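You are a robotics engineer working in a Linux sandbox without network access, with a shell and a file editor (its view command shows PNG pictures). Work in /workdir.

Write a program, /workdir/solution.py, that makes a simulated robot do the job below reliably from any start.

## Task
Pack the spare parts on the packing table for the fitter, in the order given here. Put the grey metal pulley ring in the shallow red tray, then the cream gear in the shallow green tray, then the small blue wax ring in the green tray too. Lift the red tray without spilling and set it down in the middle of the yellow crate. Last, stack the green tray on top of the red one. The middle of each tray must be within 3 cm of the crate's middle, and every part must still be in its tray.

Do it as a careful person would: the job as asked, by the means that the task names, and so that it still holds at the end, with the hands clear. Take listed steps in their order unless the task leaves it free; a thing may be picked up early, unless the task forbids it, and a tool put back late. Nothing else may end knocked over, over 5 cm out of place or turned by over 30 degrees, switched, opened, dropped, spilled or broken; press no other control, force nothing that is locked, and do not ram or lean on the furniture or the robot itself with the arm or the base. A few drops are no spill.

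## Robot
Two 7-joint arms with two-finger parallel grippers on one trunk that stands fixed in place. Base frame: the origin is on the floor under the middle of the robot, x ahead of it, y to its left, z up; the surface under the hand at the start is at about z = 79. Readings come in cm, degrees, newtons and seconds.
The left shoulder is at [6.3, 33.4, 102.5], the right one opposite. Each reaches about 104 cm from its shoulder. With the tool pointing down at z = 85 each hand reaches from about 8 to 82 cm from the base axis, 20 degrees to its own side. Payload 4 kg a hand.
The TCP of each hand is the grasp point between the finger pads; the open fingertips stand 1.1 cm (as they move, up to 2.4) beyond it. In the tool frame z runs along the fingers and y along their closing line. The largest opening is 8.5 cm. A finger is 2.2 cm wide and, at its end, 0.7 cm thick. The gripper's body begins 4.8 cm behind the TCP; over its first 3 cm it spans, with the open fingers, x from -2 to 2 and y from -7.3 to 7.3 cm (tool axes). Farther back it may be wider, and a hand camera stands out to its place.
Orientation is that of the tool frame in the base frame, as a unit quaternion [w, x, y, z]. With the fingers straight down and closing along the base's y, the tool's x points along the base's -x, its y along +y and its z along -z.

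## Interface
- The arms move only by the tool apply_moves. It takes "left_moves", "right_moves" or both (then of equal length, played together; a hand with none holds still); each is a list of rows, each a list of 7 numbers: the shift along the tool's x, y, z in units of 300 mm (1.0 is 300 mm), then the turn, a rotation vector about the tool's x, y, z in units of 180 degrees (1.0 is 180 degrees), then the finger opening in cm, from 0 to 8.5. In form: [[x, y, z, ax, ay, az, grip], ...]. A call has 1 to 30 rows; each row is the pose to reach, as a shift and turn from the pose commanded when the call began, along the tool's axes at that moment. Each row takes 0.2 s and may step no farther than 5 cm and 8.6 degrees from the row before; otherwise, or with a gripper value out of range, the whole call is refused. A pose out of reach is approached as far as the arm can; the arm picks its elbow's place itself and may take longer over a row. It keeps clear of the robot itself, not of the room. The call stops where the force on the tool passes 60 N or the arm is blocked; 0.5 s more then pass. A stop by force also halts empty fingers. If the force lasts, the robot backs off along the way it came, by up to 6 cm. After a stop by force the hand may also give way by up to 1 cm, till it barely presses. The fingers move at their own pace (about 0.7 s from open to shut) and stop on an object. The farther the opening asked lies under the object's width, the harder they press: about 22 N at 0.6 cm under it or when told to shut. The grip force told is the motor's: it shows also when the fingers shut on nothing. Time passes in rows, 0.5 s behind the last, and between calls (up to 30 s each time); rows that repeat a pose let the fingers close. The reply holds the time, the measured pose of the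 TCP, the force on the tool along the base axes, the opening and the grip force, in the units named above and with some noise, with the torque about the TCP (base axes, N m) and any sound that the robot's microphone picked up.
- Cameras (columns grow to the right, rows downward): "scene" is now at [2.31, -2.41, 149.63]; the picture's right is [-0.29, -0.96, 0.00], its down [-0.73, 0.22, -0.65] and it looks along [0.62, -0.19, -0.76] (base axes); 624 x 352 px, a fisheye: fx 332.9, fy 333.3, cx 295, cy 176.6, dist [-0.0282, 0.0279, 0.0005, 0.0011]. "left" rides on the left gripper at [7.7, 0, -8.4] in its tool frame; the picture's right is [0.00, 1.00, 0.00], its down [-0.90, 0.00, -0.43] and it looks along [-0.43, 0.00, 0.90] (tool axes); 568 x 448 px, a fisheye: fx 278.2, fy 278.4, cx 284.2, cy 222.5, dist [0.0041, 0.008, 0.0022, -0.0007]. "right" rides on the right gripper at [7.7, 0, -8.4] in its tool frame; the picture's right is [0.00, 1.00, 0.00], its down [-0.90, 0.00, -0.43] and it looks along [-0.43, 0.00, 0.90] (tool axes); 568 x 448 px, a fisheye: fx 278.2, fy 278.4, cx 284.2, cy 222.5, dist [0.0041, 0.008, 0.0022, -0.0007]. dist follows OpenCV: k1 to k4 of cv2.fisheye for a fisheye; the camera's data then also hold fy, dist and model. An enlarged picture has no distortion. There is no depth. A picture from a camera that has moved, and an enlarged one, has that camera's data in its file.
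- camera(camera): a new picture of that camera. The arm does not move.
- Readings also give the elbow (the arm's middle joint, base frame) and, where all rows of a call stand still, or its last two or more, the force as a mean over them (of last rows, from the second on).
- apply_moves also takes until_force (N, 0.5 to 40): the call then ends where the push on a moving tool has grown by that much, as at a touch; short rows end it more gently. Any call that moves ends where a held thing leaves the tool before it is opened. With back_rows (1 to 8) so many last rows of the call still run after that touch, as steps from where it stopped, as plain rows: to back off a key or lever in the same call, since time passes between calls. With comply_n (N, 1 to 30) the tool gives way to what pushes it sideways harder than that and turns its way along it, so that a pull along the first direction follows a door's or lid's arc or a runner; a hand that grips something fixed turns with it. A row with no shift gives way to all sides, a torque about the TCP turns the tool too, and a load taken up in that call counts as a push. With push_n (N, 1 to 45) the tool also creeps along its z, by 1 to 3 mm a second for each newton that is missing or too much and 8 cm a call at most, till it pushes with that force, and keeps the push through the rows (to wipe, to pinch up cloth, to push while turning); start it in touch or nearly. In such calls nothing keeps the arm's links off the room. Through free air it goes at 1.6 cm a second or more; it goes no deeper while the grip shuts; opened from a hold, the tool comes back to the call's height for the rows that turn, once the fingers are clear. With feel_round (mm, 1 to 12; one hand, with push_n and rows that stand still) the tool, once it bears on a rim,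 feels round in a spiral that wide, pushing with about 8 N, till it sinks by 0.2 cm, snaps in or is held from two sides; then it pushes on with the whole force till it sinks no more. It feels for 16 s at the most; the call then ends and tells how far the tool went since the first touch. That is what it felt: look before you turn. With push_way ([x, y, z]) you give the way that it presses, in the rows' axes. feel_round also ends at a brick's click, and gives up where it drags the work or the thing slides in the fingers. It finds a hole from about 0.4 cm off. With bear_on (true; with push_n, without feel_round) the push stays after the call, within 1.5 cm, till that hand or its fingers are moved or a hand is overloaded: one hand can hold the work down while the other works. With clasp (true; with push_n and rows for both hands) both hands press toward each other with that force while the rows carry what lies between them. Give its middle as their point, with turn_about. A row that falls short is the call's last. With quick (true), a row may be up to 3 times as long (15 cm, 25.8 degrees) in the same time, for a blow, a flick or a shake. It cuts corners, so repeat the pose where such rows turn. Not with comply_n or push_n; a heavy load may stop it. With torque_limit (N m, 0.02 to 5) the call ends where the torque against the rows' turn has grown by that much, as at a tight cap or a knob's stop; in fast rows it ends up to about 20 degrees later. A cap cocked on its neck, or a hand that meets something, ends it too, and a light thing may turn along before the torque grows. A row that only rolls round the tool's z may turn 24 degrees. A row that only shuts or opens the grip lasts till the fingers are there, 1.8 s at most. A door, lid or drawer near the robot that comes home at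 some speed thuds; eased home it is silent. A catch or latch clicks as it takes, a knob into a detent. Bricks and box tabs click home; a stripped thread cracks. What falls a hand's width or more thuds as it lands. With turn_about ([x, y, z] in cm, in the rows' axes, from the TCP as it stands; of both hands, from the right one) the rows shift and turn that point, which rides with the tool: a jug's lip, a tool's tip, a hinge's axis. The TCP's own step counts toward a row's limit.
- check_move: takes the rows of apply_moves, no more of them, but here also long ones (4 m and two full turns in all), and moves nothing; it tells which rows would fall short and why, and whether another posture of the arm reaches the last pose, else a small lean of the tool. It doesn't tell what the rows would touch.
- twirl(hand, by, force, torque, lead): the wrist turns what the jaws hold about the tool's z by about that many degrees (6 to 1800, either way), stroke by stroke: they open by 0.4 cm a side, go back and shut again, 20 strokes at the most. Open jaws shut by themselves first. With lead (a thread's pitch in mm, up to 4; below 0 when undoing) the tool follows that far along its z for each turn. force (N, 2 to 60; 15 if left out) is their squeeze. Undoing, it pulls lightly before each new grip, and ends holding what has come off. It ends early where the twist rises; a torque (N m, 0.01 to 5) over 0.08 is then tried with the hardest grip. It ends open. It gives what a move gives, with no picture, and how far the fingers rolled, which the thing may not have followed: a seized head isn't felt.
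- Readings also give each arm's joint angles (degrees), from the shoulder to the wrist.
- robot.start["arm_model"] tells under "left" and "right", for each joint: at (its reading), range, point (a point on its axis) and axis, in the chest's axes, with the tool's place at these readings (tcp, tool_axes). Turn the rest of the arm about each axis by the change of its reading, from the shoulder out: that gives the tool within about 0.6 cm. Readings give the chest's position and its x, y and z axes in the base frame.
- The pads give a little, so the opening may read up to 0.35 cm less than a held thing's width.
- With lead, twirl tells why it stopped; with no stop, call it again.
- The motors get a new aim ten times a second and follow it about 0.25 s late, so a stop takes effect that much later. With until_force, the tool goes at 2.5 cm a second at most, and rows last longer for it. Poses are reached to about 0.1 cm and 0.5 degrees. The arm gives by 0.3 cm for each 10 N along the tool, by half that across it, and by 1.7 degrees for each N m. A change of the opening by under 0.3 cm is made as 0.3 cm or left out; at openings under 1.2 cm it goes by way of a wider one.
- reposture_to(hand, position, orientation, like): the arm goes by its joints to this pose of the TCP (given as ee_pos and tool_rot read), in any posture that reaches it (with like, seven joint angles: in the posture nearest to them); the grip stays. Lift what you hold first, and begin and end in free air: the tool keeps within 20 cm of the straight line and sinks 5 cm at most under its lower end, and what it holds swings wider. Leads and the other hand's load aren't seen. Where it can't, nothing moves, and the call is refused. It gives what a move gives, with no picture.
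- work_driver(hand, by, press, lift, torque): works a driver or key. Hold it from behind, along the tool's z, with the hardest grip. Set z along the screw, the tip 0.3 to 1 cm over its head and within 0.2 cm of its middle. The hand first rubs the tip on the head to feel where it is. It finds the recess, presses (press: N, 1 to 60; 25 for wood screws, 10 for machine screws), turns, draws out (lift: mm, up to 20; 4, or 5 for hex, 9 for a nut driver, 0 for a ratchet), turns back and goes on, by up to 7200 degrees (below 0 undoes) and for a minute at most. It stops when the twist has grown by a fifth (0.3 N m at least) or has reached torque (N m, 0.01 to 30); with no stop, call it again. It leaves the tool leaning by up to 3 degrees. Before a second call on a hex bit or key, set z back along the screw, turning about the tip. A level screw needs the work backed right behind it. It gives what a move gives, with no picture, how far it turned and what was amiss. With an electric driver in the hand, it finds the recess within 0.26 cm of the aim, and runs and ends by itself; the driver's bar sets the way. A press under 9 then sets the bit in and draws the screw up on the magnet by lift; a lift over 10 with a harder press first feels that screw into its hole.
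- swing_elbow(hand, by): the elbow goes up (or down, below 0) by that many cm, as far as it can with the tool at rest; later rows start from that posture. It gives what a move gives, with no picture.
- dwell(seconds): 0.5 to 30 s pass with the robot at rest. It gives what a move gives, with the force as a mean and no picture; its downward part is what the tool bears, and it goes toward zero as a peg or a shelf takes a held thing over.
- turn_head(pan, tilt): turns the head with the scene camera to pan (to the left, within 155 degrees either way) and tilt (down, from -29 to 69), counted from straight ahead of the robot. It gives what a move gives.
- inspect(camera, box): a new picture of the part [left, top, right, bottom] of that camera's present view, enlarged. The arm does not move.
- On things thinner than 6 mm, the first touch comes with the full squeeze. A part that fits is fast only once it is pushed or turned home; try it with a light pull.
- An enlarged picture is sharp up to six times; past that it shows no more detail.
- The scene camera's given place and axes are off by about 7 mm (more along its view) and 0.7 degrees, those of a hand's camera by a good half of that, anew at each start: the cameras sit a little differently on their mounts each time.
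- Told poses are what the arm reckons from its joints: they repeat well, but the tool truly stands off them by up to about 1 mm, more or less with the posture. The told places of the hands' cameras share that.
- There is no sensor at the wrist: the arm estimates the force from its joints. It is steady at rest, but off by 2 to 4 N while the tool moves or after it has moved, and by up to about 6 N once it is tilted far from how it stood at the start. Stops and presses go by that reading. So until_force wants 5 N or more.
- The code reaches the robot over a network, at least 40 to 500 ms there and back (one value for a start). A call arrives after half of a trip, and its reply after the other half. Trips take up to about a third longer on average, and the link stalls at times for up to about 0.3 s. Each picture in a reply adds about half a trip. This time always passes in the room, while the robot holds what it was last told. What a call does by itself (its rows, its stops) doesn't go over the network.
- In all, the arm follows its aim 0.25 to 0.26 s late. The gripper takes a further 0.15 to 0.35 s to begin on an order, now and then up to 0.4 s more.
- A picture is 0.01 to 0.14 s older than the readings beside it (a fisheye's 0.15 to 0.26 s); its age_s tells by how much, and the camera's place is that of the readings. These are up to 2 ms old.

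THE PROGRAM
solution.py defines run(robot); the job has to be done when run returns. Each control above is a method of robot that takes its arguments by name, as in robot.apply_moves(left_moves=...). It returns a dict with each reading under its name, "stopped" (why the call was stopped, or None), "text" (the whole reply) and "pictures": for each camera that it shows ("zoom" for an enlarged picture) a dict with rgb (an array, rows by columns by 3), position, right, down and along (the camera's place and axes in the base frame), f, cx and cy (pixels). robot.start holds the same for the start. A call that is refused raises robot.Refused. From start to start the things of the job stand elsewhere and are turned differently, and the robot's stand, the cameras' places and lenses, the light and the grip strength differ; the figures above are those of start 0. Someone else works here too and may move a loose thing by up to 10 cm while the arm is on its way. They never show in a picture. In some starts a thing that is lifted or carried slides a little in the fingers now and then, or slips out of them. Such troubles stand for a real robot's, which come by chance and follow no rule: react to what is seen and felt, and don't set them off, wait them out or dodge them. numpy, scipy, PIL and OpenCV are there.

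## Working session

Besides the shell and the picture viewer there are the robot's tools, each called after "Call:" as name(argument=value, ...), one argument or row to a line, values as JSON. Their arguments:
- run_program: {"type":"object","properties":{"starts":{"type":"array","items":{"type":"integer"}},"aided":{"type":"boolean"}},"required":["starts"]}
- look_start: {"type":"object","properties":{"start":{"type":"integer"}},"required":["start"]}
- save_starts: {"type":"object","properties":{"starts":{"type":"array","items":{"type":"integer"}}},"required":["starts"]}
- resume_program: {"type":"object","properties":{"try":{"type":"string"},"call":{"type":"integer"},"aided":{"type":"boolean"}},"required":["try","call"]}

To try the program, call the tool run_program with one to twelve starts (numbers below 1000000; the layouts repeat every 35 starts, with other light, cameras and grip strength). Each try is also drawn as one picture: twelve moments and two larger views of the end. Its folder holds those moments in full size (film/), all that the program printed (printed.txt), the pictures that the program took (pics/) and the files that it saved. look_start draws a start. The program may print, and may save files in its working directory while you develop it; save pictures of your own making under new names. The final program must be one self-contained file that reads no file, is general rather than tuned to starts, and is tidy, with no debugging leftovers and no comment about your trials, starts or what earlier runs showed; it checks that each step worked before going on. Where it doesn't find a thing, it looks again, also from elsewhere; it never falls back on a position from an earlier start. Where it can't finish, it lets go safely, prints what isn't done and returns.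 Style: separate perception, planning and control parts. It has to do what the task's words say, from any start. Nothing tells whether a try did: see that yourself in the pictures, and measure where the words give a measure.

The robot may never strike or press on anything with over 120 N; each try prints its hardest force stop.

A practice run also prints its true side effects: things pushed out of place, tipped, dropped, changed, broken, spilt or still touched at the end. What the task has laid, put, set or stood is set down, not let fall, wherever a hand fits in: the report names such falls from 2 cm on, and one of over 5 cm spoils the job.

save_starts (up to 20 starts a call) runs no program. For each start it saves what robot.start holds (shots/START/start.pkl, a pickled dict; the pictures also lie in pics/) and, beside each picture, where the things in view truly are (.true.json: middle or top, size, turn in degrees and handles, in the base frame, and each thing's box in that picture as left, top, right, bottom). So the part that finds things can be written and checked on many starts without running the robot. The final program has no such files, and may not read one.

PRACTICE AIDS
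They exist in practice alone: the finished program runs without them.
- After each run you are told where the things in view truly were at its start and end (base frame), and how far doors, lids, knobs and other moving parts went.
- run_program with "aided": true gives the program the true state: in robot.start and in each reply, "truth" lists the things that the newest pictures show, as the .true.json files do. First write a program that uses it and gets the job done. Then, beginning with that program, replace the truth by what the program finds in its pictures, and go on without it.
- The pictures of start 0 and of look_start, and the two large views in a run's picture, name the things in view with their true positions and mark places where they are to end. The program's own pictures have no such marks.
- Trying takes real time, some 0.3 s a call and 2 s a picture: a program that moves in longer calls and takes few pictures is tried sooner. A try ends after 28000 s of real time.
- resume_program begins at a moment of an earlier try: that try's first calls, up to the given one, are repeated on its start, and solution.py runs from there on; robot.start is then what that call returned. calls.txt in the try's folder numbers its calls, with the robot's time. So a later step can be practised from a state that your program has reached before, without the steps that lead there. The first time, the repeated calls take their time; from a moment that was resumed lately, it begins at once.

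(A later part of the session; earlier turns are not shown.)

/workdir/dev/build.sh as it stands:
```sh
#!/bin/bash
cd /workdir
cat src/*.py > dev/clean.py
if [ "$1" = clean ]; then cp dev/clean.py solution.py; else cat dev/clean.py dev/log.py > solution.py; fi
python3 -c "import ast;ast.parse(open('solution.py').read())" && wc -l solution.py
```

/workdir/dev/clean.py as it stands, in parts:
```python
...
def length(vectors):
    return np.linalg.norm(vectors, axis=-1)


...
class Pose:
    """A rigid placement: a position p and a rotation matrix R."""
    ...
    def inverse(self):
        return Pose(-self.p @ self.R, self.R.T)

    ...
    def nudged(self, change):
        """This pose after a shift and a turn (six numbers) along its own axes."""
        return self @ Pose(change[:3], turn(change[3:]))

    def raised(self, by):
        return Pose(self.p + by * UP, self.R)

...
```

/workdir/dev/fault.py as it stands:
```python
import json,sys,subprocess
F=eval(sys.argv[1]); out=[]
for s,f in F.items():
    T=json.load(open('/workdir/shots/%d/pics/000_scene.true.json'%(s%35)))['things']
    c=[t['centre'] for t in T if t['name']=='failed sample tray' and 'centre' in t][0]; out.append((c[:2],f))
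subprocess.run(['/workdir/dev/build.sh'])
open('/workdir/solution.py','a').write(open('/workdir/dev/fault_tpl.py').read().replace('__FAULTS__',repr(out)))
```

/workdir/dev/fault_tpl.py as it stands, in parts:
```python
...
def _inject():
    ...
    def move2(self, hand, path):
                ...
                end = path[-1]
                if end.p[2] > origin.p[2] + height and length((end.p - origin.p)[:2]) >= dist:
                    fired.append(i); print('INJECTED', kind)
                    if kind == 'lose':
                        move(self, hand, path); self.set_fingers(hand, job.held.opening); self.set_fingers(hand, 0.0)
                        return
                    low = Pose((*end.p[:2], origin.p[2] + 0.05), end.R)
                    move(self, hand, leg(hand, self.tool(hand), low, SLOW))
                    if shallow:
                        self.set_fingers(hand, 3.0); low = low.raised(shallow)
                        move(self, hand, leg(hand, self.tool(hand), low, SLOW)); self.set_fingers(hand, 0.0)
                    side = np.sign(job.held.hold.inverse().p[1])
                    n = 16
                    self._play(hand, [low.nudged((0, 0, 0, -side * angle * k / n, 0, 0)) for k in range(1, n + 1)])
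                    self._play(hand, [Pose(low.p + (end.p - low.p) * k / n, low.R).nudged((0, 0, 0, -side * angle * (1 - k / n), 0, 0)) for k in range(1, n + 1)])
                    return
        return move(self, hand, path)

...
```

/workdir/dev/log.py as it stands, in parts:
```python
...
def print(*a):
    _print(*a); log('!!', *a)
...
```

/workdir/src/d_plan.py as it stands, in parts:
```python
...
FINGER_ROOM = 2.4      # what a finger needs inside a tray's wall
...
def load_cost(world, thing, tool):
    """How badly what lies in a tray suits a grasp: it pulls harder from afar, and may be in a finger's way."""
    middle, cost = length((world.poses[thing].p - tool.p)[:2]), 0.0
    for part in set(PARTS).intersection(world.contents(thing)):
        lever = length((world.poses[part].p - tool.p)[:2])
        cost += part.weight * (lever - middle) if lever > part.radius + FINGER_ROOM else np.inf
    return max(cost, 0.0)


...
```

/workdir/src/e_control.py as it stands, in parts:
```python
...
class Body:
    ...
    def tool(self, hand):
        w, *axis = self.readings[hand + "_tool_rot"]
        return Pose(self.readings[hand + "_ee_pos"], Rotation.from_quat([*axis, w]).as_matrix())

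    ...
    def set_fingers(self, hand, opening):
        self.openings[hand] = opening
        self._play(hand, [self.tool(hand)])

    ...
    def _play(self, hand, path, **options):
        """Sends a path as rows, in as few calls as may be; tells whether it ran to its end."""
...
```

```bash
cd /workdir; for s in 202 34 19 33; do echo "=== $s"; grep -v "sight " runs/024_start$s/dev.txt | sed -E 's/ q \[[^]]*\]//; s/roll -?[0-9]+ \(model -?[0-9]+\) //' | grep -A13 "INJECTED tip" | grep -v "camera {" | cut -c1-200; done
```

```text
=== 202
!! INJECTED tip
#74 t156.1 L rows 12 -> [61.63 64.74 82.44] h-180 tilt1 w 1.16 gf 21 F [-0.7, 0.1, 1.3]   HELD [-0.05 10.22  1.78] tilt 0
#75 t157.3 L rows 1 -> [61.63 64.73 82.35] h-180 tilt0 w 2.99 gf 0 F [-0.2, -0.1, 1.6]   HELD [-0.05 10.22  1.69] tilt 0
#76 t158.5 L rows 3 -> [61.73 64.92 83.15] h-180 tilt0 w 2.99 gf 0 F [-0.2, -0.2, 0.9]   HELD [-0.15 10.41  2.49] tilt 0
#77 t159.9 L rows 1 -> [61.74 64.9  83.17] h-180 tilt0 w 1.21 gf 21 F [-0.2, -0.6, 1.1]   HELD [-0.16 10.28  2.53] tilt 0
#78 t163.5 L rows 16 -> [61.65 64.82 82.96] h180 tilt30 w 1.28 gf 21 F [-0.1, 1.5, 0.8]  ['left hand out of reach, approached as far as the arm can: row 15 (row 15: joint 4 at its end (1 is at the sho
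#79 t164.4 L rows 16 -> [61.63 64.78 83.09] h180 tilt30 w 1.28 gf 21 F [-0.4, -0.4, 0.9]  ['left hand out of reach, approached as far as the arm can: row 1 (row 1: joint 4 at its end (1 is at the shou
#80 t167.1 L rows 9 -> [58.49 62.35 95.96] h180 tilt31 w 1.28 gf 21 F [0.1, -0.6, -1.4]   HELD [-0.15 10.15  3.41] tilt 26
#81 t169.5 L rows 9 -> [60.42 47.37 94.9 ] h158 tilt23 w 1.28 gf 21 F [-0.7, -1.6, -1.4]   HELD [-0.09 10.06  3.33] tilt 18
#82 t170.5 L rows 2 -> [60.37 45.08 95.05] h155 tilt21 w 1.28 gf 20 F [0.2, -0.5, -1.1]   HELD [-0.14 10.12  3.38] tilt 16
#83 t171.4 L rows 2 -> [60.29 42.81 94.9 ] h151 tilt20 w 1.28 gf 21 F [-0.5, -0.8, -1.8]   HELD [-0.11 10.07  3.37] tilt 15
#84 t172.4 L rows 2 -> [60.16 40.5  94.77] h147 tilt19 w 1.28 gf 21 F [-0.4, -0.4, -1.2]   HELD [-0.09 10.05  3.36] tilt 14
#85 t173.4 L rows 2 -> [59.92 38.23 94.81] h144 tilt18 w 1.28 gf 21 F [-0.9, 0.2, -2.1]   HELD [-0.19 10.06  3.34] tilt 13
#86 t174.4 L rows 2 -> [59.56 36.05 94.77] h140 tilt16 w 1.28 gf 21 F [-0.4, -0.9, -1.5]   HELD [-0.13 10.05  3.32] tilt 11
--
!! INJECTED tip
#120 t224.7 R rows 9 -> [ 60.38 -59.95  82.38] h180 tilt1 w 1.16 gf 20 F [-1.0, 0.1, -0.9]   HELD [ -0.01 -10.24   1.66] tilt 0
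#121 t228.5 R rows 16 -> [ 60.31 -59.96  82.35] h180 tilt24 w 1.16 gf 21 F [0.3, -0.1, -0.9]   HELD [ -0.07 -10.23   1.74] tilt 23
#122 t232.3 R rows 16 -> [ 60.25 -59.93  91.59] h180 tilt0 w 1.56 gf 21 F [-0.3, -1.7, -2.0]   HELD [ 0.01 -8.79  6.04] tilt 25
     in hand green tray: shift [ 0.1  -0.17  0.21] turn [-25.08   0.29   0.14] tilt 24.7 ERR [ 0.04 -0.04  0.01] yaw -0.4 truetilt 25 scores [(0.91, [12, 10, 7, 13]), (0.81, [16, 3, 15, 20])]
#125 t235.6 R rows 9 -> [ 60.23 -60.07  85.36] h180 tilt4 w 1.36 gf 21 F [-1.7, -0.4, -0.5]   HELD [ 0.01 -9.85  3.88] tilt 8
#126 t238.1 R rows 9 G -> [ 60.37 -60.13  82.66] h-180 tilt4 w 1.21 gf 21 F [0.9, -1.3, -1.2] STOP  HELD [ -0.02 -10.19   2.22] tilt 3
#127 t239.4 R rows 1 -> [ 60.28 -60.11  82.65] h-180 tilt4 w 2.99 gf 0 F [1.1, -1.7, -0.2]   
!! The green tray: it tipped as it was lifted.
#128 t242.5 R rows 12 -> [ 58.42 -49.13  99.53] h163 tilt0 w 2.99 gf 0 F [-0.6, -0.9, 0.9]   
     spot green tray by right: [ 60.32 -49.77  79.  ] h90.4 tilt0.0 ERR [ 0.12 -0.07  0.05] yaw 0.4 truetilt 0  cpu 0.1
=== 34
!! INJECTED tip
#77 t180.0 L rows 9 -> [36.78 37.15 82.37] h-180 tilt1 w 1.16 gf 22 F [0.2, 1.5, 0.0]   HELD [ -0.12 -10.13   1.71] tilt 0
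#78 t181.4 L rows 1 -> [36.78 37.12 82.26] h-180 tilt0 w 3.00 gf 0 F [0.4, 0.7, 0.0]   HELD [ -0.1  -10.17   1.62] tilt 0
#79 t182.9 L rows 3 -> [36.79 37.07 82.68] h-180 tilt0 w 3.00 gf 0 F [0.0, 0.5, 0.3]   HELD [ -0.11 -10.22   2.04] tilt 0
#80 t184.5 L rows 1 -> [36.78 37.07 82.67] h-180 tilt0 w 1.16 gf 22 F [0.0, 0.2, 0.3]   HELD [ -0.1  -10.12   2.03] tilt 0
#81 t188.6 L rows 16 -> [36.83 37.08 82.57] h-180 tilt24 w 1.19 gf 22 F [-0.8, 0.7, -0.8]   HELD [ -0.09 -10.14   2.33] tilt 21
#82 t192.6 L rows 16 -> [36.89 36.98 91.86] h-180 tilt1 w 1.19 gf 22 F [0.4, -0.9, -2.1]   HELD [ -0.12 -10.09   2.4 ] tilt 2
!! INJECTED tip
#83 t195.8 L rows 12 -> [36.83 37.1  82.71] h-180 tilt1 w 1.16 gf 21 F [-1.1, -0.6, 8.8]   HELD [ -0.07 -10.18   2.13] tilt 0
#84 t197.9 L rows 1 -> [36.86 37.1  82.72] h-180 tilt1 w 3.00 gf 0 F [0.9, -1.0, 0.8]   HELD [ -0.1  -10.28   2.14] tilt 0
#85 t199.3 L rows 3 -> [36.79 37.08 82.75] h-180 tilt0 w 3.00 gf 0 F [-0.9, 0.1, 0.0]   HELD [ -0.02 -10.33   1.99] tilt 0
#86 t201.0 L rows 1 -> [36.79 37.09 82.75] h-180 tilt0 w 1.19 gf 22 F [-0.7, 0.0, 0.1]   HELD [ -0.02 -10.11   2.03] tilt 0
#87 t205.0 L rows 16 -> [36.84 37.01 83.19] h-180 tilt36 w 1.19 gf 22 F [0.4, 1.3, -2.1]   HELD [  0.02 -10.13   2.33] tilt 34
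#88 t209.2 L rows 16 -> [36.81 37.   94.93] h-180 tilt1 w 1.19 gf 21 F [0.2, -0.8, -3.4]   HELD [ -0.02 -10.18   2.31] tilt 1
#89 t211.9 L rows 9 -> [40.7  33.44 95.66] h-179 tilt0 w 1.19 gf 21 F [-0.5, 0.2, -1.9]   HELD [ -0.   -10.15   2.32] tilt 1
#90 t213.9 L rows 6 -> [46.16 25.62 95.82] h-178 tilt0 w 1.19 gf 22 F [0.0, 0.0, -2.2]   HELD [ -0.05 -10.17   2.38] tilt 2
#91 t215.2 L rows 2 -> [47.05 23.66 95.84] h-178 tilt0 w 1.19 gf 22 F [-1.1, -0.7, -2.2]   HELD [ -0.06 -10.14   2.3 ] tilt 1
#92 t216.5 L rows 2 -> [47.8  21.84 95.75] h-178 tilt0 w 1.19 gf 22 F [0.6, 0.0, -2.8]   HELD [ -0.01 -10.15   2.31] tilt 1
#93 t217.7 L rows 2 -> [48.49 19.86 95.79] h-178 tilt0 w 1.19 gf 22 F [0.1, 0.4, -3.1]   HELD [  0.02 -10.15   2.27] tilt 2
#94 t219.0 L rows 2 -> [49.1  17.78 95.77] h-178 tilt1 w 1.19 gf 22 F [0.7, -0.1, -2.1]   HELD [ -0.09 -10.11   2.27] tilt 1
#95 t220.2 L rows 2 -> [49.66 15.61 95.83] h-177 tilt0 w 1.19 gf 22 F [0.7, 1.1, -2.3]   HELD [ -0.07 -10.2    2.27] tilt 2
=== 19
!! INJECTED tip
#124 t229.6 R rows 12 -> [ 43.73 -50.98  82.29] h180 tilt1 w 1.15 gf 21 F [-1.4, 0.2, -0.6]   HELD [  0.02 -10.26   1.61] tilt 0
#125 t231.1 R rows 1 -> [ 43.75 -50.97  82.29] h180 tilt0 w 3.00 gf 0 F [-1.6, -1.6, -0.6]   HELD [ -0.   -10.26   1.63] tilt 0
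#126 t232.3 R rows 3 -> [ 43.8  -51.01  83.19] h180 tilt0 w 3.00 gf 0 F [-1.2, -0.3, -0.6]   HELD [ -0.06 -10.3    2.53] tilt 0
#127 t233.7 R rows 1 -> [ 43.79 -51.    83.17] h180 tilt0 w 1.20 gf 22 F [-2.1, -0.3, 0.0]   HELD [ -0.05 -10.19   2.43] tilt 0
#128 t237.6 R rows 16 -> [ 43.85 -51.03  83.15] h-180 tilt36 w 1.20 gf 22 F [0.1, -1.4, 1.0]   HELD [ -0.05 -10.17   2.7 ] tilt 34
#129 t241.4 R rows 16 -> [ 43.74 -51.14  94.78] h180 tilt1 w 1.25 gf 22 F [-3.2, -0.9, -3.1]   HELD [  0.02 -10.21   2.88] tilt 2
#130 t243.8 R rows 9 -> [ 47.68 -46.33  95.79] h-172 tilt1 w 1.25 gf 22 F [-2.2, 1.1, -1.1]   HELD [ -0.01 -10.2    2.87] tilt 2
#131 t245.4 R rows 5 -> [ 51.8  -38.83  95.82] h-161 tilt0 w 1.25 gf 22 F [-1.2, -0.9, -1.4]   HELD [  0.03 -10.14   2.85] tilt 2
#132 t246.5 R rows 2 -> [ 52.63 -36.79  95.78] h-159 tilt1 w 1.25 gf 22 F [0.2, -0.8, -1.9]   HELD [ -0.07 -10.17   2.88] tilt 2
#133 t247.5 R rows 2 -> [ 53.4  -34.76  95.83] h-156 tilt0 w 1.25 gf 22 F [0.5, -1.1, -2.5]   HELD [  0.04 -10.21   2.87] tilt 2
#134 t248.6 R rows 2 -> [ 54.04 -32.5   95.79] h-153 tilt1 w 1.25 gf 22 F [-2.1, -0.3, -2.2]   HELD [  0.   -10.14   2.88] tilt 2
#135 t249.6 R rows 2 -> [ 54.59 -30.3   95.8 ] h-151 tilt0 w 1.25 gf 22 F [-0.4, -0.5, -0.8]   HELD [ -0.07 -10.19   2.93] tilt 2
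#136 t250.8 R rows 2 -> [ 55.   -28.04  95.87] h-148 tilt0 w 1.25 gf 22 F [-0.5, -0.3, -0.4]   HELD [ -0.06 -10.22   2.85] tilt 2
=== 33
!! INJECTED tip
#84 t174.7 L rows 6 -> [48.05 58.79 82.38] h180 tilt1 w 1.15 gf 20 F [-0.9, 0.7, -0.2]   HELD [ -0.15 -10.18   1.76] tilt 0
#85 t178.7 L rows 16 -> [47.96 58.79 82.29] h180 tilt16 w 1.21 gf 21 F [-0.8, -0.2, -0.8]   HELD [ -0.12 -10.1    1.82] tilt 14
#86 t182.5 L rows 16 -> [47.94 58.72 88.48] h180 tilt1 w 1.21 gf 21 F [-2.3, 0.6, -0.9]   HELD [ -0.06 -10.16   1.88] tilt 1
#87 t184.2 L rows 5 -> [48.08 58.83 91.62] h-180 tilt0 w 1.21 gf 21 F [-0.7, -0.2, -2.9]   HELD [ -0.1  -10.16   1.86] tilt 2
#88 t185.8 L rows 5 -> [47.96 58.78 94.77] h180 tilt0 w 1.21 gf 21 F [-0.4, 0.7, -1.7]   HELD [ -0.08 -10.11   1.91] tilt 2
#89 t188.2 L rows 9 -> [49.49 51.28 95.79] h169 tilt0 w 1.21 gf 21 F [-0.4, 2.2, -2.1]   HELD [ -0.14 -10.15   1.85] tilt 2
#90 t190.0 L rows 5 -> [49.64 41.63 95.73] h155 tilt0 w 1.21 gf 21 F [-1.5, 1.5, -2.6]   HELD [ -0.12 -10.07   1.83] tilt 2
#91 t191.1 L rows 2 -> [49.42 39.29 95.92] h152 tilt0 w 1.21 gf 21 F [-1.1, 1.1, -1.1]   HELD [ -0.08 -10.14   1.86] tilt 2
#92 t192.1 L rows 2 -> [48.94 37.09 95.79] h148 tilt0 w 1.21 gf 21 F [-1.0, 1.1, -1.4]   HELD [ -0.06 -10.09   1.91] tilt 2
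#93 t193.1 L rows 2 -> [48.43 34.85 95.73] h145 tilt0 w 1.21 gf 21 F [-1.1, 0.7, -2.2]   HELD [ -0.07 -10.15   1.83] tilt 2
#94 t194.1 L rows 2 -> [47.79 32.54 95.79] h141 tilt0 w 1.21 gf 21 F [-1.0, 0.0, -1.3]   HELD [ -0.11 -10.09   1.82] tilt 2
#95 t195.2 L rows 2 -> [47.03 30.64 95.86] h138 tilt0 w 1.21 gf 21 F [0.6, 1.3, -1.4]   HELD [ -0.08 -10.15   1.87] tilt 2
#96 t196.2 L rows 2 -> [46.19 28.52 95.79] h135 tilt0 w 1.21 gf 21 F [0.4, 1.5, -2.4]   HELD [ -0.13 -10.1    1.89] tilt 2
```

```bash
cd /workdir; grep -E "^#(70|71|72|73) " runs/024_start202/dev.txt | cut -c1-170; sed -n 70,73p runs/024_start202/calls.txt; cat > solution.py <<'E'
import numpy as np
def run(robot):
    def go(o, dz=0, n=1):
        r = robot.apply_moves(left_moves=[[0, 0, -dz / 30 * (k + 1) / n, 0, 0, 0, o] for k in range(n)])
        t = r['truth']; t = t['things'] if isinstance(t, dict) else t
        x = [x for x in t if x['name'] == 'failed sample tray' and 'centre' in x]
        print(o, r['left_ee_pos'], r['left_grip_width'], r['left_grip_force'], x and (x[0]['centre'], x[0]['tilt']), r['stopped'])
        return r
    go(0)
    for o in (1.25, 0, 1.35, 0, 1.42, 0, 1.5, 0):
        if go(o)['left_grip_width'] < 0.3: break
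E
```

```text
#70 t148.3 L rows 1 -> [61.69 64.85 82.27] h180 tilt0 roll -29 (model -30) w 1.21 gf 20 F [1.6, 0.2, 2.5]   q [-31  57  -3  56   2  67  29] 
#71 t149.9 L rows 5 -> [61.7  64.86 85.42] h180 tilt0 roll -29 (model -30) w 1.21 gf 21 F [-1.1, 0.2, -1.7]   q [-31  55  -3  54   2  71  29] HELD [ 0.04 10.16  1.82] til
#72 t151.5 L rows 5 -> [61.77 64.9  88.56] h180 tilt0 roll -29 (model -30) w 1.21 gf 20 F [0.1, -0.1, -1.2]   q [-31  54  -3  51   2  75  29] HELD [-0.03 10.2   1.86] til
#73 t153.1 L rows 5 -> [61.67 64.81 91.6 ] h180 tilt0 roll -29 (model -30) w 1.21 gf 21 F [-0.1, 0.2, -1.8]   q [-31  52  -3  48   2  80  29] HELD [-0.03 10.21  1.9 ] til
70 148.3 s apply_moves
71 149.9 s apply_moves
72 151.5 s apply_moves
73 153.1 s apply_moves
```

Call:
resume_program(
  try="024_start202",
  call=73,
  aided=true,
)

```text
start 202: the program ran to its end; ended at 157 s after 3 calls; force stops 0; side effects: failed tray was dropped, not set down; failed sample tray was let fall 8 cm into its place; picture: runs/025_start202/film.png
truly, at the start (base frame, cm): bare pulley middle [90.2, 24.2, 80.0], turned 48.0 degrees; failed sample tray top [61.7, 54.6, 79.4], turned -90.0 degrees; nylon change gear middle [83.0, -36.5, 80.1], turned 115.0 degrees; passed sample tray top [60.3, -49.6, 79.4], turned -90.0 degrees; wax ring middle [34.4, -38.8, 79.8], turned -82.0 degrees; failed sample tray middle [61.7, 54.6, 80.7], turned -90.0 degrees; steamed yarn crate top [44.3, 5.7, 79.4], turned -177.0 degrees; passed sample tray middle [60.3, -49.6, 80.7], turned -90.0 degrees; steamed yarn crate middle [44.3, 5.7, 84.0], turned -177.0 degrees
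truly, at the end (base frame, cm): bare pulley middle [62.0, 54.7, 80.4], turned 105.0 degrees; failed sample tray top [61.7, 56.0, 79.4], turned -89.0 degrees; nylon change gear middle [60.3, -52.7, 80.5], turned 85.0 degrees; passed sample tray top [60.3, -49.6, 79.4], turned -90.0 degrees; wax ring middle [60.4, -45.6, 80.2], turned -113.0 degrees; failed sample tray middle [61.7, 56.0, 80.7], turned -89.0 degrees; steamed yarn crate top [44.3, 5.7, 79.4], turned -177.0 degrees; passed sample tray middle [60.3, -49.6, 80.7], turned -90.0 degrees; rust yarn ball middle [90.0, 64.9, 83.9]; rust yarn ball middle [88.1, 53.9, 83.9]; rust yarn ball middle [88.2, 75.9, 83.9]; cartridge fuse middle [77.9, 42.0, 79.5], turned -90.0 degrees
0 [61.69, 64.82, 91.58] 1.21 21.0 ([61.6, 54.6, 89.7], 2) None
1.25 [61.6, 64.82, 91.6] 1.28 0.1 ([61.7, 56.0, 80.7], 0) None
0 [61.6, 64.82, 91.59] 0.0 16.6 ([61.7, 56.0, 80.7], 0) None
```

```bash
cd /workdir; python3 - <<'E'
T='dev/fault_tpl.py'
s=open(T).read()
a=s.index("                    if shallow:"); b=s.index("                    self._play(hand, [Pose(low.p + (end.p")
s=s[:a]+'''                    self.set_fingers(hand, 4.0); low = low.raised(shallow)
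                    side = np.sign(job.held.hold.inverse().p[1])
                    n = 12
                    self._play(hand, [low.nudged((0, 0, 0, -side * angle * k / n, 0, 0)) for k in range(1, n + 1)])
                    self.set_fingers(hand, 0.0)
'''+s[b:]
open(T,'w').write(s)
E
python3 dev/fault.py "{34:[('tip','red',(11,0,38,0.8)),('tip','green',(11,0,38,0.8))], 19:[('tip','red',(8,0,26,0.2)),('tip','red',(11,0,38,0.8)),('tip','green',(5,0,20,0))], 33:[('tip','red',(11,0,40,0.9)),('tip','red',(11,0,40,0.9)),('tip','green',(11,0,40,0.9))], 30:[('tip','red',(11,0,38,0.8)),('tip','green',(11,0,38,0.8)),('tip','green',(11,0,38,0.8))]}"
```

```text
1591 solution.py
```

Call:
run_program(
  starts=[34,19,33,30],
  aided=true,
)

```text
start 34: the program ran to its end; ended at 397 s after 203 calls; force stops 0; side effects: none; picture: runs/026_start34/film.png
truly, at the start (base frame, cm): bare pulley middle [75.5, 29.7, 80.0], turned 90.0 degrees; failed sample tray top [36.7, 47.5, 79.4], turned -90.0 degrees; nylon change gear middle [75.9, -39.3, 80.1], turned 166.0 degrees; passed sample tray top [37.2, -43.4, 79.4], turned -90.0 degrees; wax ring middle [30.8, -18.1, 79.8], turned 167.0 degrees; failed sample tray middle [36.7, 47.5, 80.7], turned -90.0 degrees; steamed yarn crate top [53.8, 2.9, 79.4], turned 94.0 degrees; passed sample tray middle [37.2, -43.4, 80.7], turned -90.0 degrees; steamed yarn crate middle [53.8, 2.9, 84.0], turned 94.0 degrees
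truly, at the end (base frame, cm): bare pulley middle [53.8, 8.7, 80.8], turned 112.0 degrees; failed sample tray top [53.8, 2.9, 79.8], turned -86.0 degrees; nylon change gear middle [53.6, 5.2, 84.4], turned 158.0 degrees; passed sample tray top [53.8, 2.9, 83.3], turned -86.0 degrees; wax ring middle [53.3, 10.4, 84.1], turned 144.0 degrees; failed sample tray middle [53.8, 2.9, 81.1], turned -86.0 degrees; steamed yarn crate top [53.8, 2.9, 79.4], turned 94.0 degrees; passed sample tray middle [53.8, 2.9, 84.6], turned -86.0 degrees
FAULT [('tip', 'red', (11, 0, 38, 0.8)), ('tip', 'green', (11, 0, 38, 0.8))]
INJECTED tip
The red tray: it tipped as it was lifted.
INJECTED tip
The green tray: it tipped as it was lifted.

start 19: the program ran to its end; ended at 361 s after 203 calls; force stops 0; side effects: none; picture: runs/026_start19/film.png
truly, at the start (base frame, cm): bare pulley middle [82.7, 39.0, 80.0], turned -180.0 degrees; failed sample tray top [49.1, 49.6, 79.4], turned -90.0 degrees; nylon change gear middle [67.0, -33.2, 80.1], turned 149.0 degrees; passed sample tray top [43.8, -40.7, 79.4], turned -90.0 degrees; wax ring middle [30.1, -25.6, 79.8], turned 134.0 degrees; failed sample tray middle [49.1, 49.6, 80.7], turned -90.0 degrees; steamed yarn crate top [50.3, 3.0, 79.4], turned 148.0 degrees; passed sample tray middle [43.8, -40.7, 80.7], turned -90.0 degrees; steamed yarn crate middle [50.3, 3.0, 84.0], turned 148.0 degrees
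truly, at the end (base frame, cm): bare pulley middle [55.4, 0.0, 80.8], turned 59.0 degrees; failed sample tray top [50.5, 3.0, 79.8], turned 148.0 degrees; nylon change gear middle [45.0, 6.4, 84.4], turned -151.0 degrees; passed sample tray top [50.4, 3.0, 83.3], turned -31.0 degrees; wax ring middle [50.8, 2.8, 84.1], turned 148.0 degrees; failed sample tray middle [50.5, 3.0, 81.1], turned 148.0 degrees; steamed yarn crate top [50.3, 3.0, 79.4], turned 148.0 degrees; passed sample tray middle [50.4, 3.0, 84.6], turned -31.0 degrees
FAULT [('tip', 'red', (8, 0, 26, 0.2)), ('tip', 'red', (11, 0, 38, 0.8)), ('tip', 'green', (5, 0, 20, 0))]
The gear: something has been moved.
INJECTED tip
The red tray: it tipped as it was lifted.
INJECTED tip
The red tray: it tipped as it was lifted.
INJECTED tip
The green tray: it tipped as it was lifted.

start 33: the program ran to its end; ended at 363 s after 201 calls; force stops 0; side effects: none; picture: runs/026_start33/film.png
truly, at the start (base frame, cm): bare pulley middle [66.6, 44.3, 80.0], turned 131.0 degrees; failed sample tray top [47.9, 69.0, 79.4], turned -90.0 degrees; nylon change gear middle [42.5, -11.0, 80.1], turned -4.0 degrees; passed sample tray top [40.3, -31.1, 79.4], turned -90.0 degrees; wax ring middle [25.3, -21.5, 79.8], turned 79.0 degrees; failed sample tray middle [47.9, 69.0, 80.7], turned -90.0 degrees; steamed yarn crate top [46.3, 16.4, 79.4], turned 23.0 degrees; passed sample tray middle [40.3, -31.1, 80.7], turned -90.0 degrees; steamed yarn crate middle [46.3, 16.4, 84.0], turned 23.0 degrees; cartridge fuse middle [63.0, 54.9, 79.5], turned -90.0 degrees
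truly, at the end (base frame, cm): bare pulley middle [51.8, 18.6, 80.8], turned 112.0 degrees; failed sample tray top [46.4, 16.7, 79.8], turned -157.0 degrees; nylon change gear middle [40.1, 14.9, 84.4], turned -119.0 degrees; passed sample tray top [46.3, 16.8, 83.3], turned -157.0 degrees; wax ring middle [41.2, 9.7, 84.1], turned 3.0 degrees; failed sample tray middle [46.4, 16.7, 81.1], turned -157.0 degrees; steamed yarn crate top [46.3, 16.4, 79.4], turned 23.0 degrees; passed sample tray middle [46.3, 16.8, 84.6], turned -157.0 degrees; cartridge fuse middle [63.0, 54.9, 79.5], turned -90.0 degrees
FAULT [('tip', 'red', (11, 0, 40, 0.9)), ('tip', 'red', (11, 0, 40, 0.9)), ('tip', 'green', (11, 0, 40, 0.9))]
INJECTED tip
The red tray: it tipped as it was lifted.
INJECTED tip
The red tray: it tipped as it was lifted.
INJECTED tip
The green tray: it tipped as it was lifted.

start 30: the program ran to its end; ended at 448 s after 229 calls; force stops 0; side effects: none; picture: runs/026_start30/film.png
truly, at the start (base frame, cm): bare pulley middle [70.7, 31.2, 80.0], turned 59.0 degrees; failed sample tray top [30.3, 62.0, 79.4], turned -90.0 degrees; nylon change gear middle [67.2, -17.4, 80.1], turned 179.0 degrees; passed sample tray top [44.4, -36.9, 79.4], turned -90.0 degrees; wax ring middle [30.3, -31.6, 79.8], turned 150.0 degrees; failed sample tray middle [30.3, 62.0, 80.7], turned -90.0 degrees; steamed yarn crate top [38.7, 24.1, 79.4], turned -108.0 degrees; passed sample tray middle [44.4, -36.9, 80.7], turned -90.0 degrees; steamed yarn crate middle [38.7, 24.1, 84.0], turned -108.0 degrees
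truly, at the end (base frame, cm): bare pulley middle [36.8, 18.7, 80.8], turned 83.0 degrees; failed sample tray top [38.5, 24.0, 79.8], turned -108.0 degrees; nylon change gear middle [41.3, 20.8, 84.4], turned -67.0 degrees; passed sample tray top [38.7, 24.1, 83.3], turned 72.0 degrees; wax ring middle [40.7, 15.6, 84.1], turned -100.0 degrees; failed sample tray middle [38.5, 24.0, 81.1], turned -108.0 degrees; steamed yarn crate top [38.7, 24.1, 79.4], turned -108.0 degrees; passed sample tray middle [38.7, 24.1, 84.6], turned 72.0 degrees; steamed yarn crate middle [38.7, 24.1, 84.0], turned -108.0 degrees; cartridge fuse middle [63.0, 46.6, 79.5], turned -90.0 degrees
FAULT [('tip', 'red', (11, 0, 38, 0.8)), ('tip', 'green', (11, 0, 38, 0.8)), ('tip', 'green', (11, 0, 38, 0.8))]
INJECTED tip
The red tray: it tipped as it was lifted.
INJECTED tip
The green tray: it tipped as it was lifted.
INJECTED tip
The green tray: it tipped as it was lifted.
The green tray: it tipped as it was lifted.
```

```bash
cd /workdir; for s in 34 19 33 30; do echo "=== $s"; sed -n '/plan red tray/,$p' runs/026_start$s/dev.txt | grep -v "sight " | sed -E 's/ q \[[^]]*\]//; s/roll -?[0-9]+ \(model -?[0-9]+\) //; s/ scores.*//; s/ clutter.*//' | grep -E "plan |in hand|!!| G ->.*HELD|NOT SEEN \[" | cut -c1-150; done
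```

```text
=== 34
     plan red tray: left at [36.79 37.29 82.3 ] h-180 tilt0 open 3.0 room 8.1
!! INJECTED tip
     in hand red tray: shift [ 0.01 -0.19  1.05] turn [-36.97  -0.28  -0.25] tilt 36.6 ERR [-0.12 -0.02  0.11] yaw 0.6 truetilt 37
#82 t189.2 L rows 9 G -> [36.72 37.   83.68] h180 tilt4 w 1.25 gf 23 F [0.1, -0.1, 0.9] STOP  HELD [  0.06 -10.05   3.73] tilt 0
!! The red tray: it tipped as it was lifted.
     plan red tray: left at [36.8  37.13 82.3 ] h180 tilt0 open 3.0 room 8.0
     in hand red tray: shift [ 0.07  0.17 -0.06] turn [-3.85 -1.14 -0.08] tilt 4.4 ERR [-0.   -0.14  0.12] yaw 0.3 truetilt 4
     in hand red tray: shift [ 0.02 -0.04  0.19] turn [-8.35 -0.4  -0.38] tilt 7.7 ERR [ 0.05 -0.15  0.01] yaw 0.7 truetilt 8
     in hand red tray: shift [ 0.01 -0.29  0.35] turn [-22.65  -0.3   -0.34] tilt 30.7 ERR [-0.03 -0.   -0.01] yaw 0.3 truetilt 31
     in hand red tray: shift [-0.05 -0.02 -0.06] turn [-0.64  0.19  0.1 ] tilt 31.4 ERR [-0.01 -0.1   0.1 ] yaw 0.2 truetilt 31
#132 t267.8 L rows 9 G -> [54.55 -7.34 83.27] h-176 tilt4 w 1.25 gf 22 F [0.7, 0.8, 1.3] STOP  HELD [ -0.05 -10.1    2.83] tilt 0
     plan green tray: right at [ 37.14 -53.65  82.3 ] h-180 tilt0 open 3.0 room 18.1
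!! INJECTED tip
     in hand green tray: shift [ 0.06 -0.32  0.92] turn [-36.43  -0.54  -0.44] tilt 36.2 ERR [-0.11 -0.02  0.03] yaw 0.0 truetilt 36
#155 t319.5 R rows 9 G -> [ 37.04 -54.    83.45] h179 tilt4 w 1.25 gf 22 F [-1.7, 0.0, -0.4] STOP  HELD [  0.02 -10.2    3.11] tilt 2
!! The green tray: it tipped as it was lifted.
     plan green tray: right at [ 37.06 -53.98  82.3 ] h180 tilt0 open 3.0 room 18.1
     in hand green tray: shift [ 0.1   0.03 -0.26] turn [-2.51 -0.85 -0.14] tilt 2.5 ERR [ 0.03 -0.16  0.12] yaw 0.4 truetilt 1
#199 t384.5 R rows 9 G -> [54.53 -7.33 86.21] h-176 tilt3 w 1.19 gf 22 F [-0.7, 1.2, 2.2] STOP  HELD [  0.02 -10.18   1.86] tilt 1
=== 19
     plan red tray: left at [49.17 39.38 82.3 ] h-180 tilt0 open 3.0 room 10.4
!! INJECTED tip
     in hand red tray: shift [-0.03 -0.24  0.4 ] turn [-28.13  -0.31  -0.2 ] tilt 27.8 ERR [ 0.   -0.03  0.01] yaw 0.5 truetilt 27
#84 t171.9 L rows 9 G -> [49.21 39.12 82.96] h180 tilt4 w 1.25 gf 22 F [-0.3, 0.6, -0.4] STOP  HELD [ -0.08 -10.11   2.85] tilt 0
!! The red tray: it tipped as it was lifted.
     plan red tray: left at [49.21 39.2  82.3 ] h180 tilt0 open 3.0 room 10.3
!! INJECTED tip
     in hand red tray: shift [-0.14 -0.31  0.65] turn [-39.55  -0.29  -0.13] tilt 39.1 ERR [0.05 0.02 0.05] yaw -0.2 truetilt 39
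#103 t207.2 L rows 9 G -> [49.39 38.84 83.11] h180 tilt4 w 1.25 gf 22 F [-1.0, -0.1, 0.1] STOP  HELD [ -0.14 -10.16   3.07] tilt 0
!! The red tray: it tipped as it was lifted.
     plan red tray: left at [49.33 38.93 82.3 ] h-180 tilt0 open 3.0 room 10.1
     in hand red tray: shift [-0.07 -0.02 -0.26] turn [-3.92  2.05 -0.31] tilt 4.1 ERR [-0.09 -0.06  0.31] yaw 0.5 truetilt 3
#136 t253.8 L rows 9 G -> [41.72  8.27 82.77] h59 tilt5 w 1.25 gf 22 F [-0.1, 0.3, -2.7] STOP  HELD [ -0.01 -10.09   2.35] tilt 0
     plan green tray: right at [ 43.83 -50.97  82.3 ] h-180 tilt0 open 3.0 room 24.8
!! INJECTED tip
     in hand green tray: shift [-0.01 -0.12  0.18] turn [-18.49  -0.62  -0.27] tilt 18.0 ERR [-0.04 -0.01 -0.11] yaw -0.2 truetilt 18
#157 t296.7 R rows 10 G -> [ 43.84 -51.11  82.47] h180 tilt4 w 1.20 gf 22 F [-0.4, -0.6, -0.4] STOP  HELD [ -0.07 -10.2    1.95] tilt 2
!! The green tray: it tipped as it was lifted.
     plan green tray: right at [ 43.76 -51.14  82.3 ] h180 tilt0 open 3.0 room 24.8
     in hand green tray: shift [ 0.06  0.03 -0.02] turn [-1.21  0.5  -0.15] tilt 1.3 ERR [ 0.1  -0.05  0.06] yaw -0.2 truetilt 2
#199 t350.4 R rows 9 G -> [59.2  -2.31 86.18] h-121 tilt1 w 1.15 gf 22 F [-0.4, -1.7, 1.9] STOP  HELD [ -0.05 -10.24   1.83] tilt 0
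=== 33
     plan red tray: left at [47.94 58.91 82.3 ] h180 tilt0 open 3.0 room 17.5
!! INJECTED tip
     in hand red tray: shift [ 0.04 -0.22  1.15] turn [-36.64  -0.3    0.15] tilt 36.1 ERR [0.17 0.01 0.1 ] yaw -0.2 truetilt 36
#83 t172.3 L rows 9 G -> [48.01 58.59 83.56] h180 tilt4 w 1.28 gf 21 F [-0.5, 0.3, 1.3] STOP  HELD [ -0.18 -10.09   3.47] tilt 0
!! The red tray: it tipped as it was lifted.
     plan red tray: left at [47.9  58.78 82.3 ] h180 tilt0 open 3.0 room 17.4
!! INJECTED tip
     in hand red tray: shift [-0.1  -0.25  0.87] turn [-38.31  -0.27   0.2 ] tilt 37.7 ERR [0.19 0.07 0.09] yaw 0.0 truetilt 38
#102 t208.4 L rows 9 G -> [48.16 58.42 83.33] h180 tilt4 w 1.24 gf 22 F [-1.2, 0.1, 1.9] STOP  HELD [ -0.32 -10.07   3.34] tilt 0
!! The red tray: it tipped as it was lifted.
     plan red tray: left at [47.91 58.62 82.3 ] h179 tilt0 open 3.0 room 17.2
     in hand red tray: shift [-0.    0.1  -0.36] turn [-1.69  2.01  0.26] tilt 2.5 ERR [ 0.04 -0.23  0.52] yaw 0.0 truetilt 3
#135 t255.2 L rows 10 G -> [37.1  12.4  82.71] h113 tilt3 w 1.21 gf 21 F [-0.9, 1.4, -0.8] STOP  HELD [ -0.09 -10.15   1.85] tilt 0
     plan green tray: right at [ 40.22 -20.95  82.3 ] h-180 tilt0 open 3.0 room 11.7
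!! INJECTED tip
     in hand green tray: shift [-0.    0.36  0.98] turn [36.36  0.17 -0.13] tilt 36.6 ERR [ 0.01 -0.09 -0.03] yaw 0.4 truetilt 36
#157 t298.7 R rows 9 G -> [ 40.37 -20.66  83.44] h180 tilt4 w 1.24 gf 20 F [0.0, -0.4, -1.1] STOP  HELD [ 0.07 10.03  3.19] tilt 1
!! The green tray: it tipped as it was lifted.
     plan green tray: right at [ 47.49 -30.97  82.3 ] h-90 tilt0 open 3.0 room 19.3
     in hand green tray: shift [-0.08  0.11 -0.18] turn [-1.58 -0.42 -0.09] tilt 1.6 ERR [ 0.   -0.27  0.13] yaw 0.1 truetilt 1
#197 t351.2 R rows 10 G -> [49.2  10.13 86.13] h-157 tilt1 w 1.15 gf 21 F [-1.1, -0.5, 1.0] STOP  HELD [-0.01 -7.24  1.61] tilt 0
=== 30
     plan red tray: left at [30.25 72.28 82.3 ] h-180 tilt0 open 3.0 room 8.5
!! INJECTED tip
     in hand red tray: shift [0.11 0.21 1.26] turn [36.23 -1.03  0.19] tilt 36.0 ERR [-0.01  0.12 -0.02] yaw -0.2 truetilt 36
#82 t184.7 L rows 9 G -> [30.15 72.56 83.87] h-179 tilt4 w 1.25 gf 35 F [-0.6, -1.5, 0.1] STOP  HELD [ 0.07 10.13  3.77] tilt 0
!! The red tray: it tipped as it was lifted.
     plan red tray: left at [30.22 72.51 82.3 ] h-179 tilt0 open 3.0 room 8.3
     in hand red tray: shift [ 0.02 -0.11  0.2 ] turn [ 1.32 -1.05 -0.06] tilt 1.5 ERR [0.07 0.1  0.04] yaw 0.3 truetilt 2
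#122 t242.9 L rows 10 G -> [41.73 33.86 83.08] h162 tilt2 w 1.22 gf 36 F [1.9, -0.6, -2.8] STOP  HELD [-0.1  10.23  2.16] tilt 0
     plan green tray: right at [ 44.43 -47.06  82.3 ] h-180 tilt0 open 3.0 room 25.4
!! INJECTED tip
     in hand green tray: shift [-0.03 -0.28  0.85] turn [-36.66  -0.14  -0.26] tilt 36.2 ERR [-0.1   0.06  0.11] yaw 0.4 truetilt 36
#144 t288.1 R rows 9 G -> [ 44.46 -47.39  83.52] h180 tilt4 w 1.25 gf 36 F [-0.7, -0.7, -1.0] STOP  HELD [ -0.05 -10.19   3.16] tilt 2
!! The green tray: it tipped as it was lifted.
     plan green tray: right at [ 44.46 -47.25  82.3 ] h180 tilt0 open 3.0 room 25.5
!! INJECTED tip
     in hand green tray: shift [-0.07 -0.27  0.92] turn [-35.85  -0.09  -0.31] tilt 35.6 ERR [-0.12  0.08  0.05] yaw 0.4 truetilt 36
#163 t325.0 R rows 9 G -> [ 44.5  -47.6   83.66] h180 tilt4 w 1.25 gf 36 F [-1.9, -0.3, 1.0] STOP  HELD [  0.01 -10.07   3.51] tilt 1
!! The green tray: it tipped as it was lifted.
     plan green tray: right at [ 51.78 -37.3   82.3 ] h-90 tilt0 open 3.0 room 27.3
     in hand green tray: shift [ 0.   -0.28  0.9 ] turn [-41.22  -0.1   -0.21] tilt 40.7 ERR [-0.01  0.01 -0.01] yaw 0.2 truetilt 41
#177 t351.0 R rows 9 G -> [ 52.14 -37.28  83.57] h-90 tilt4 w 1.25 gf 36 F [-0.2, -0.6, -0.3] STOP  HELD [ 0.04 -7.15  3.06] tilt 2
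!! The green tray: it tipped as it was lifted.
     plan green tray: right at [ 44.83 -26.92  82.3 ] h180 tilt0 open 3.0 room 20.4
     in hand green tray: shift [ 0.08  0.05 -0.14] turn [ 1.52  5.43 -0.12] tilt 5.5 ERR [-0.14  0.12  0.55] yaw 0.2 truetilt 3
#221 t420.5 R rows 10 G -> [35.47 14.29 86.69] h-18 tilt5 w 1.22 gf 36 F [-2.1, 0.6, -2.4] STOP  HELD [ 0.14 10.14  2.19] tilt 0
```

```bash
cd /workdir; python3 - <<'E'
def sub(p,a,b):
    s=open(p).read(); assert s.count(a)==1,(p,a,s.count(a)); open(p,'w').write(s.replace(a,b))
P='src/d_plan.py'
sub(P,'''    middle, cost = length((world.poses[thing].p - tool.p)[:2]), 0.0
''','''    moment = 0.0   # beyond that of a load in the middle of a tray held by its end
''')
sub(P,'''        cost += part.weight * (lever - middle) if lever > part.radius + FINGER_ROOM else np.inf
    return max(cost, 0.0)
''','''        moment += part.weight * (lever - thing.half[0]) if lever > part.radius + FINGER_ROOM else np.inf
    return 2.5 * max(moment, 0.0)
''')
E
python3 dev/fault.py "{34:[('tip','red',(11,0,38,0.8)),('tip','green',(11,0,38,0.8))], 19:[('tip','red',(11,0,38,0.8))], 33:[('tip','red',(11,0,40,0.9))], 18:[('tip','red',(11,0,38,0.8)),('tip','green',(11,0,38,0.8))], 5:[('tip','red',(11,0,38,0.8))], 26:[('tip','red',(11,0,38,0.8))]}"
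```

```text
1591 solution.py
```

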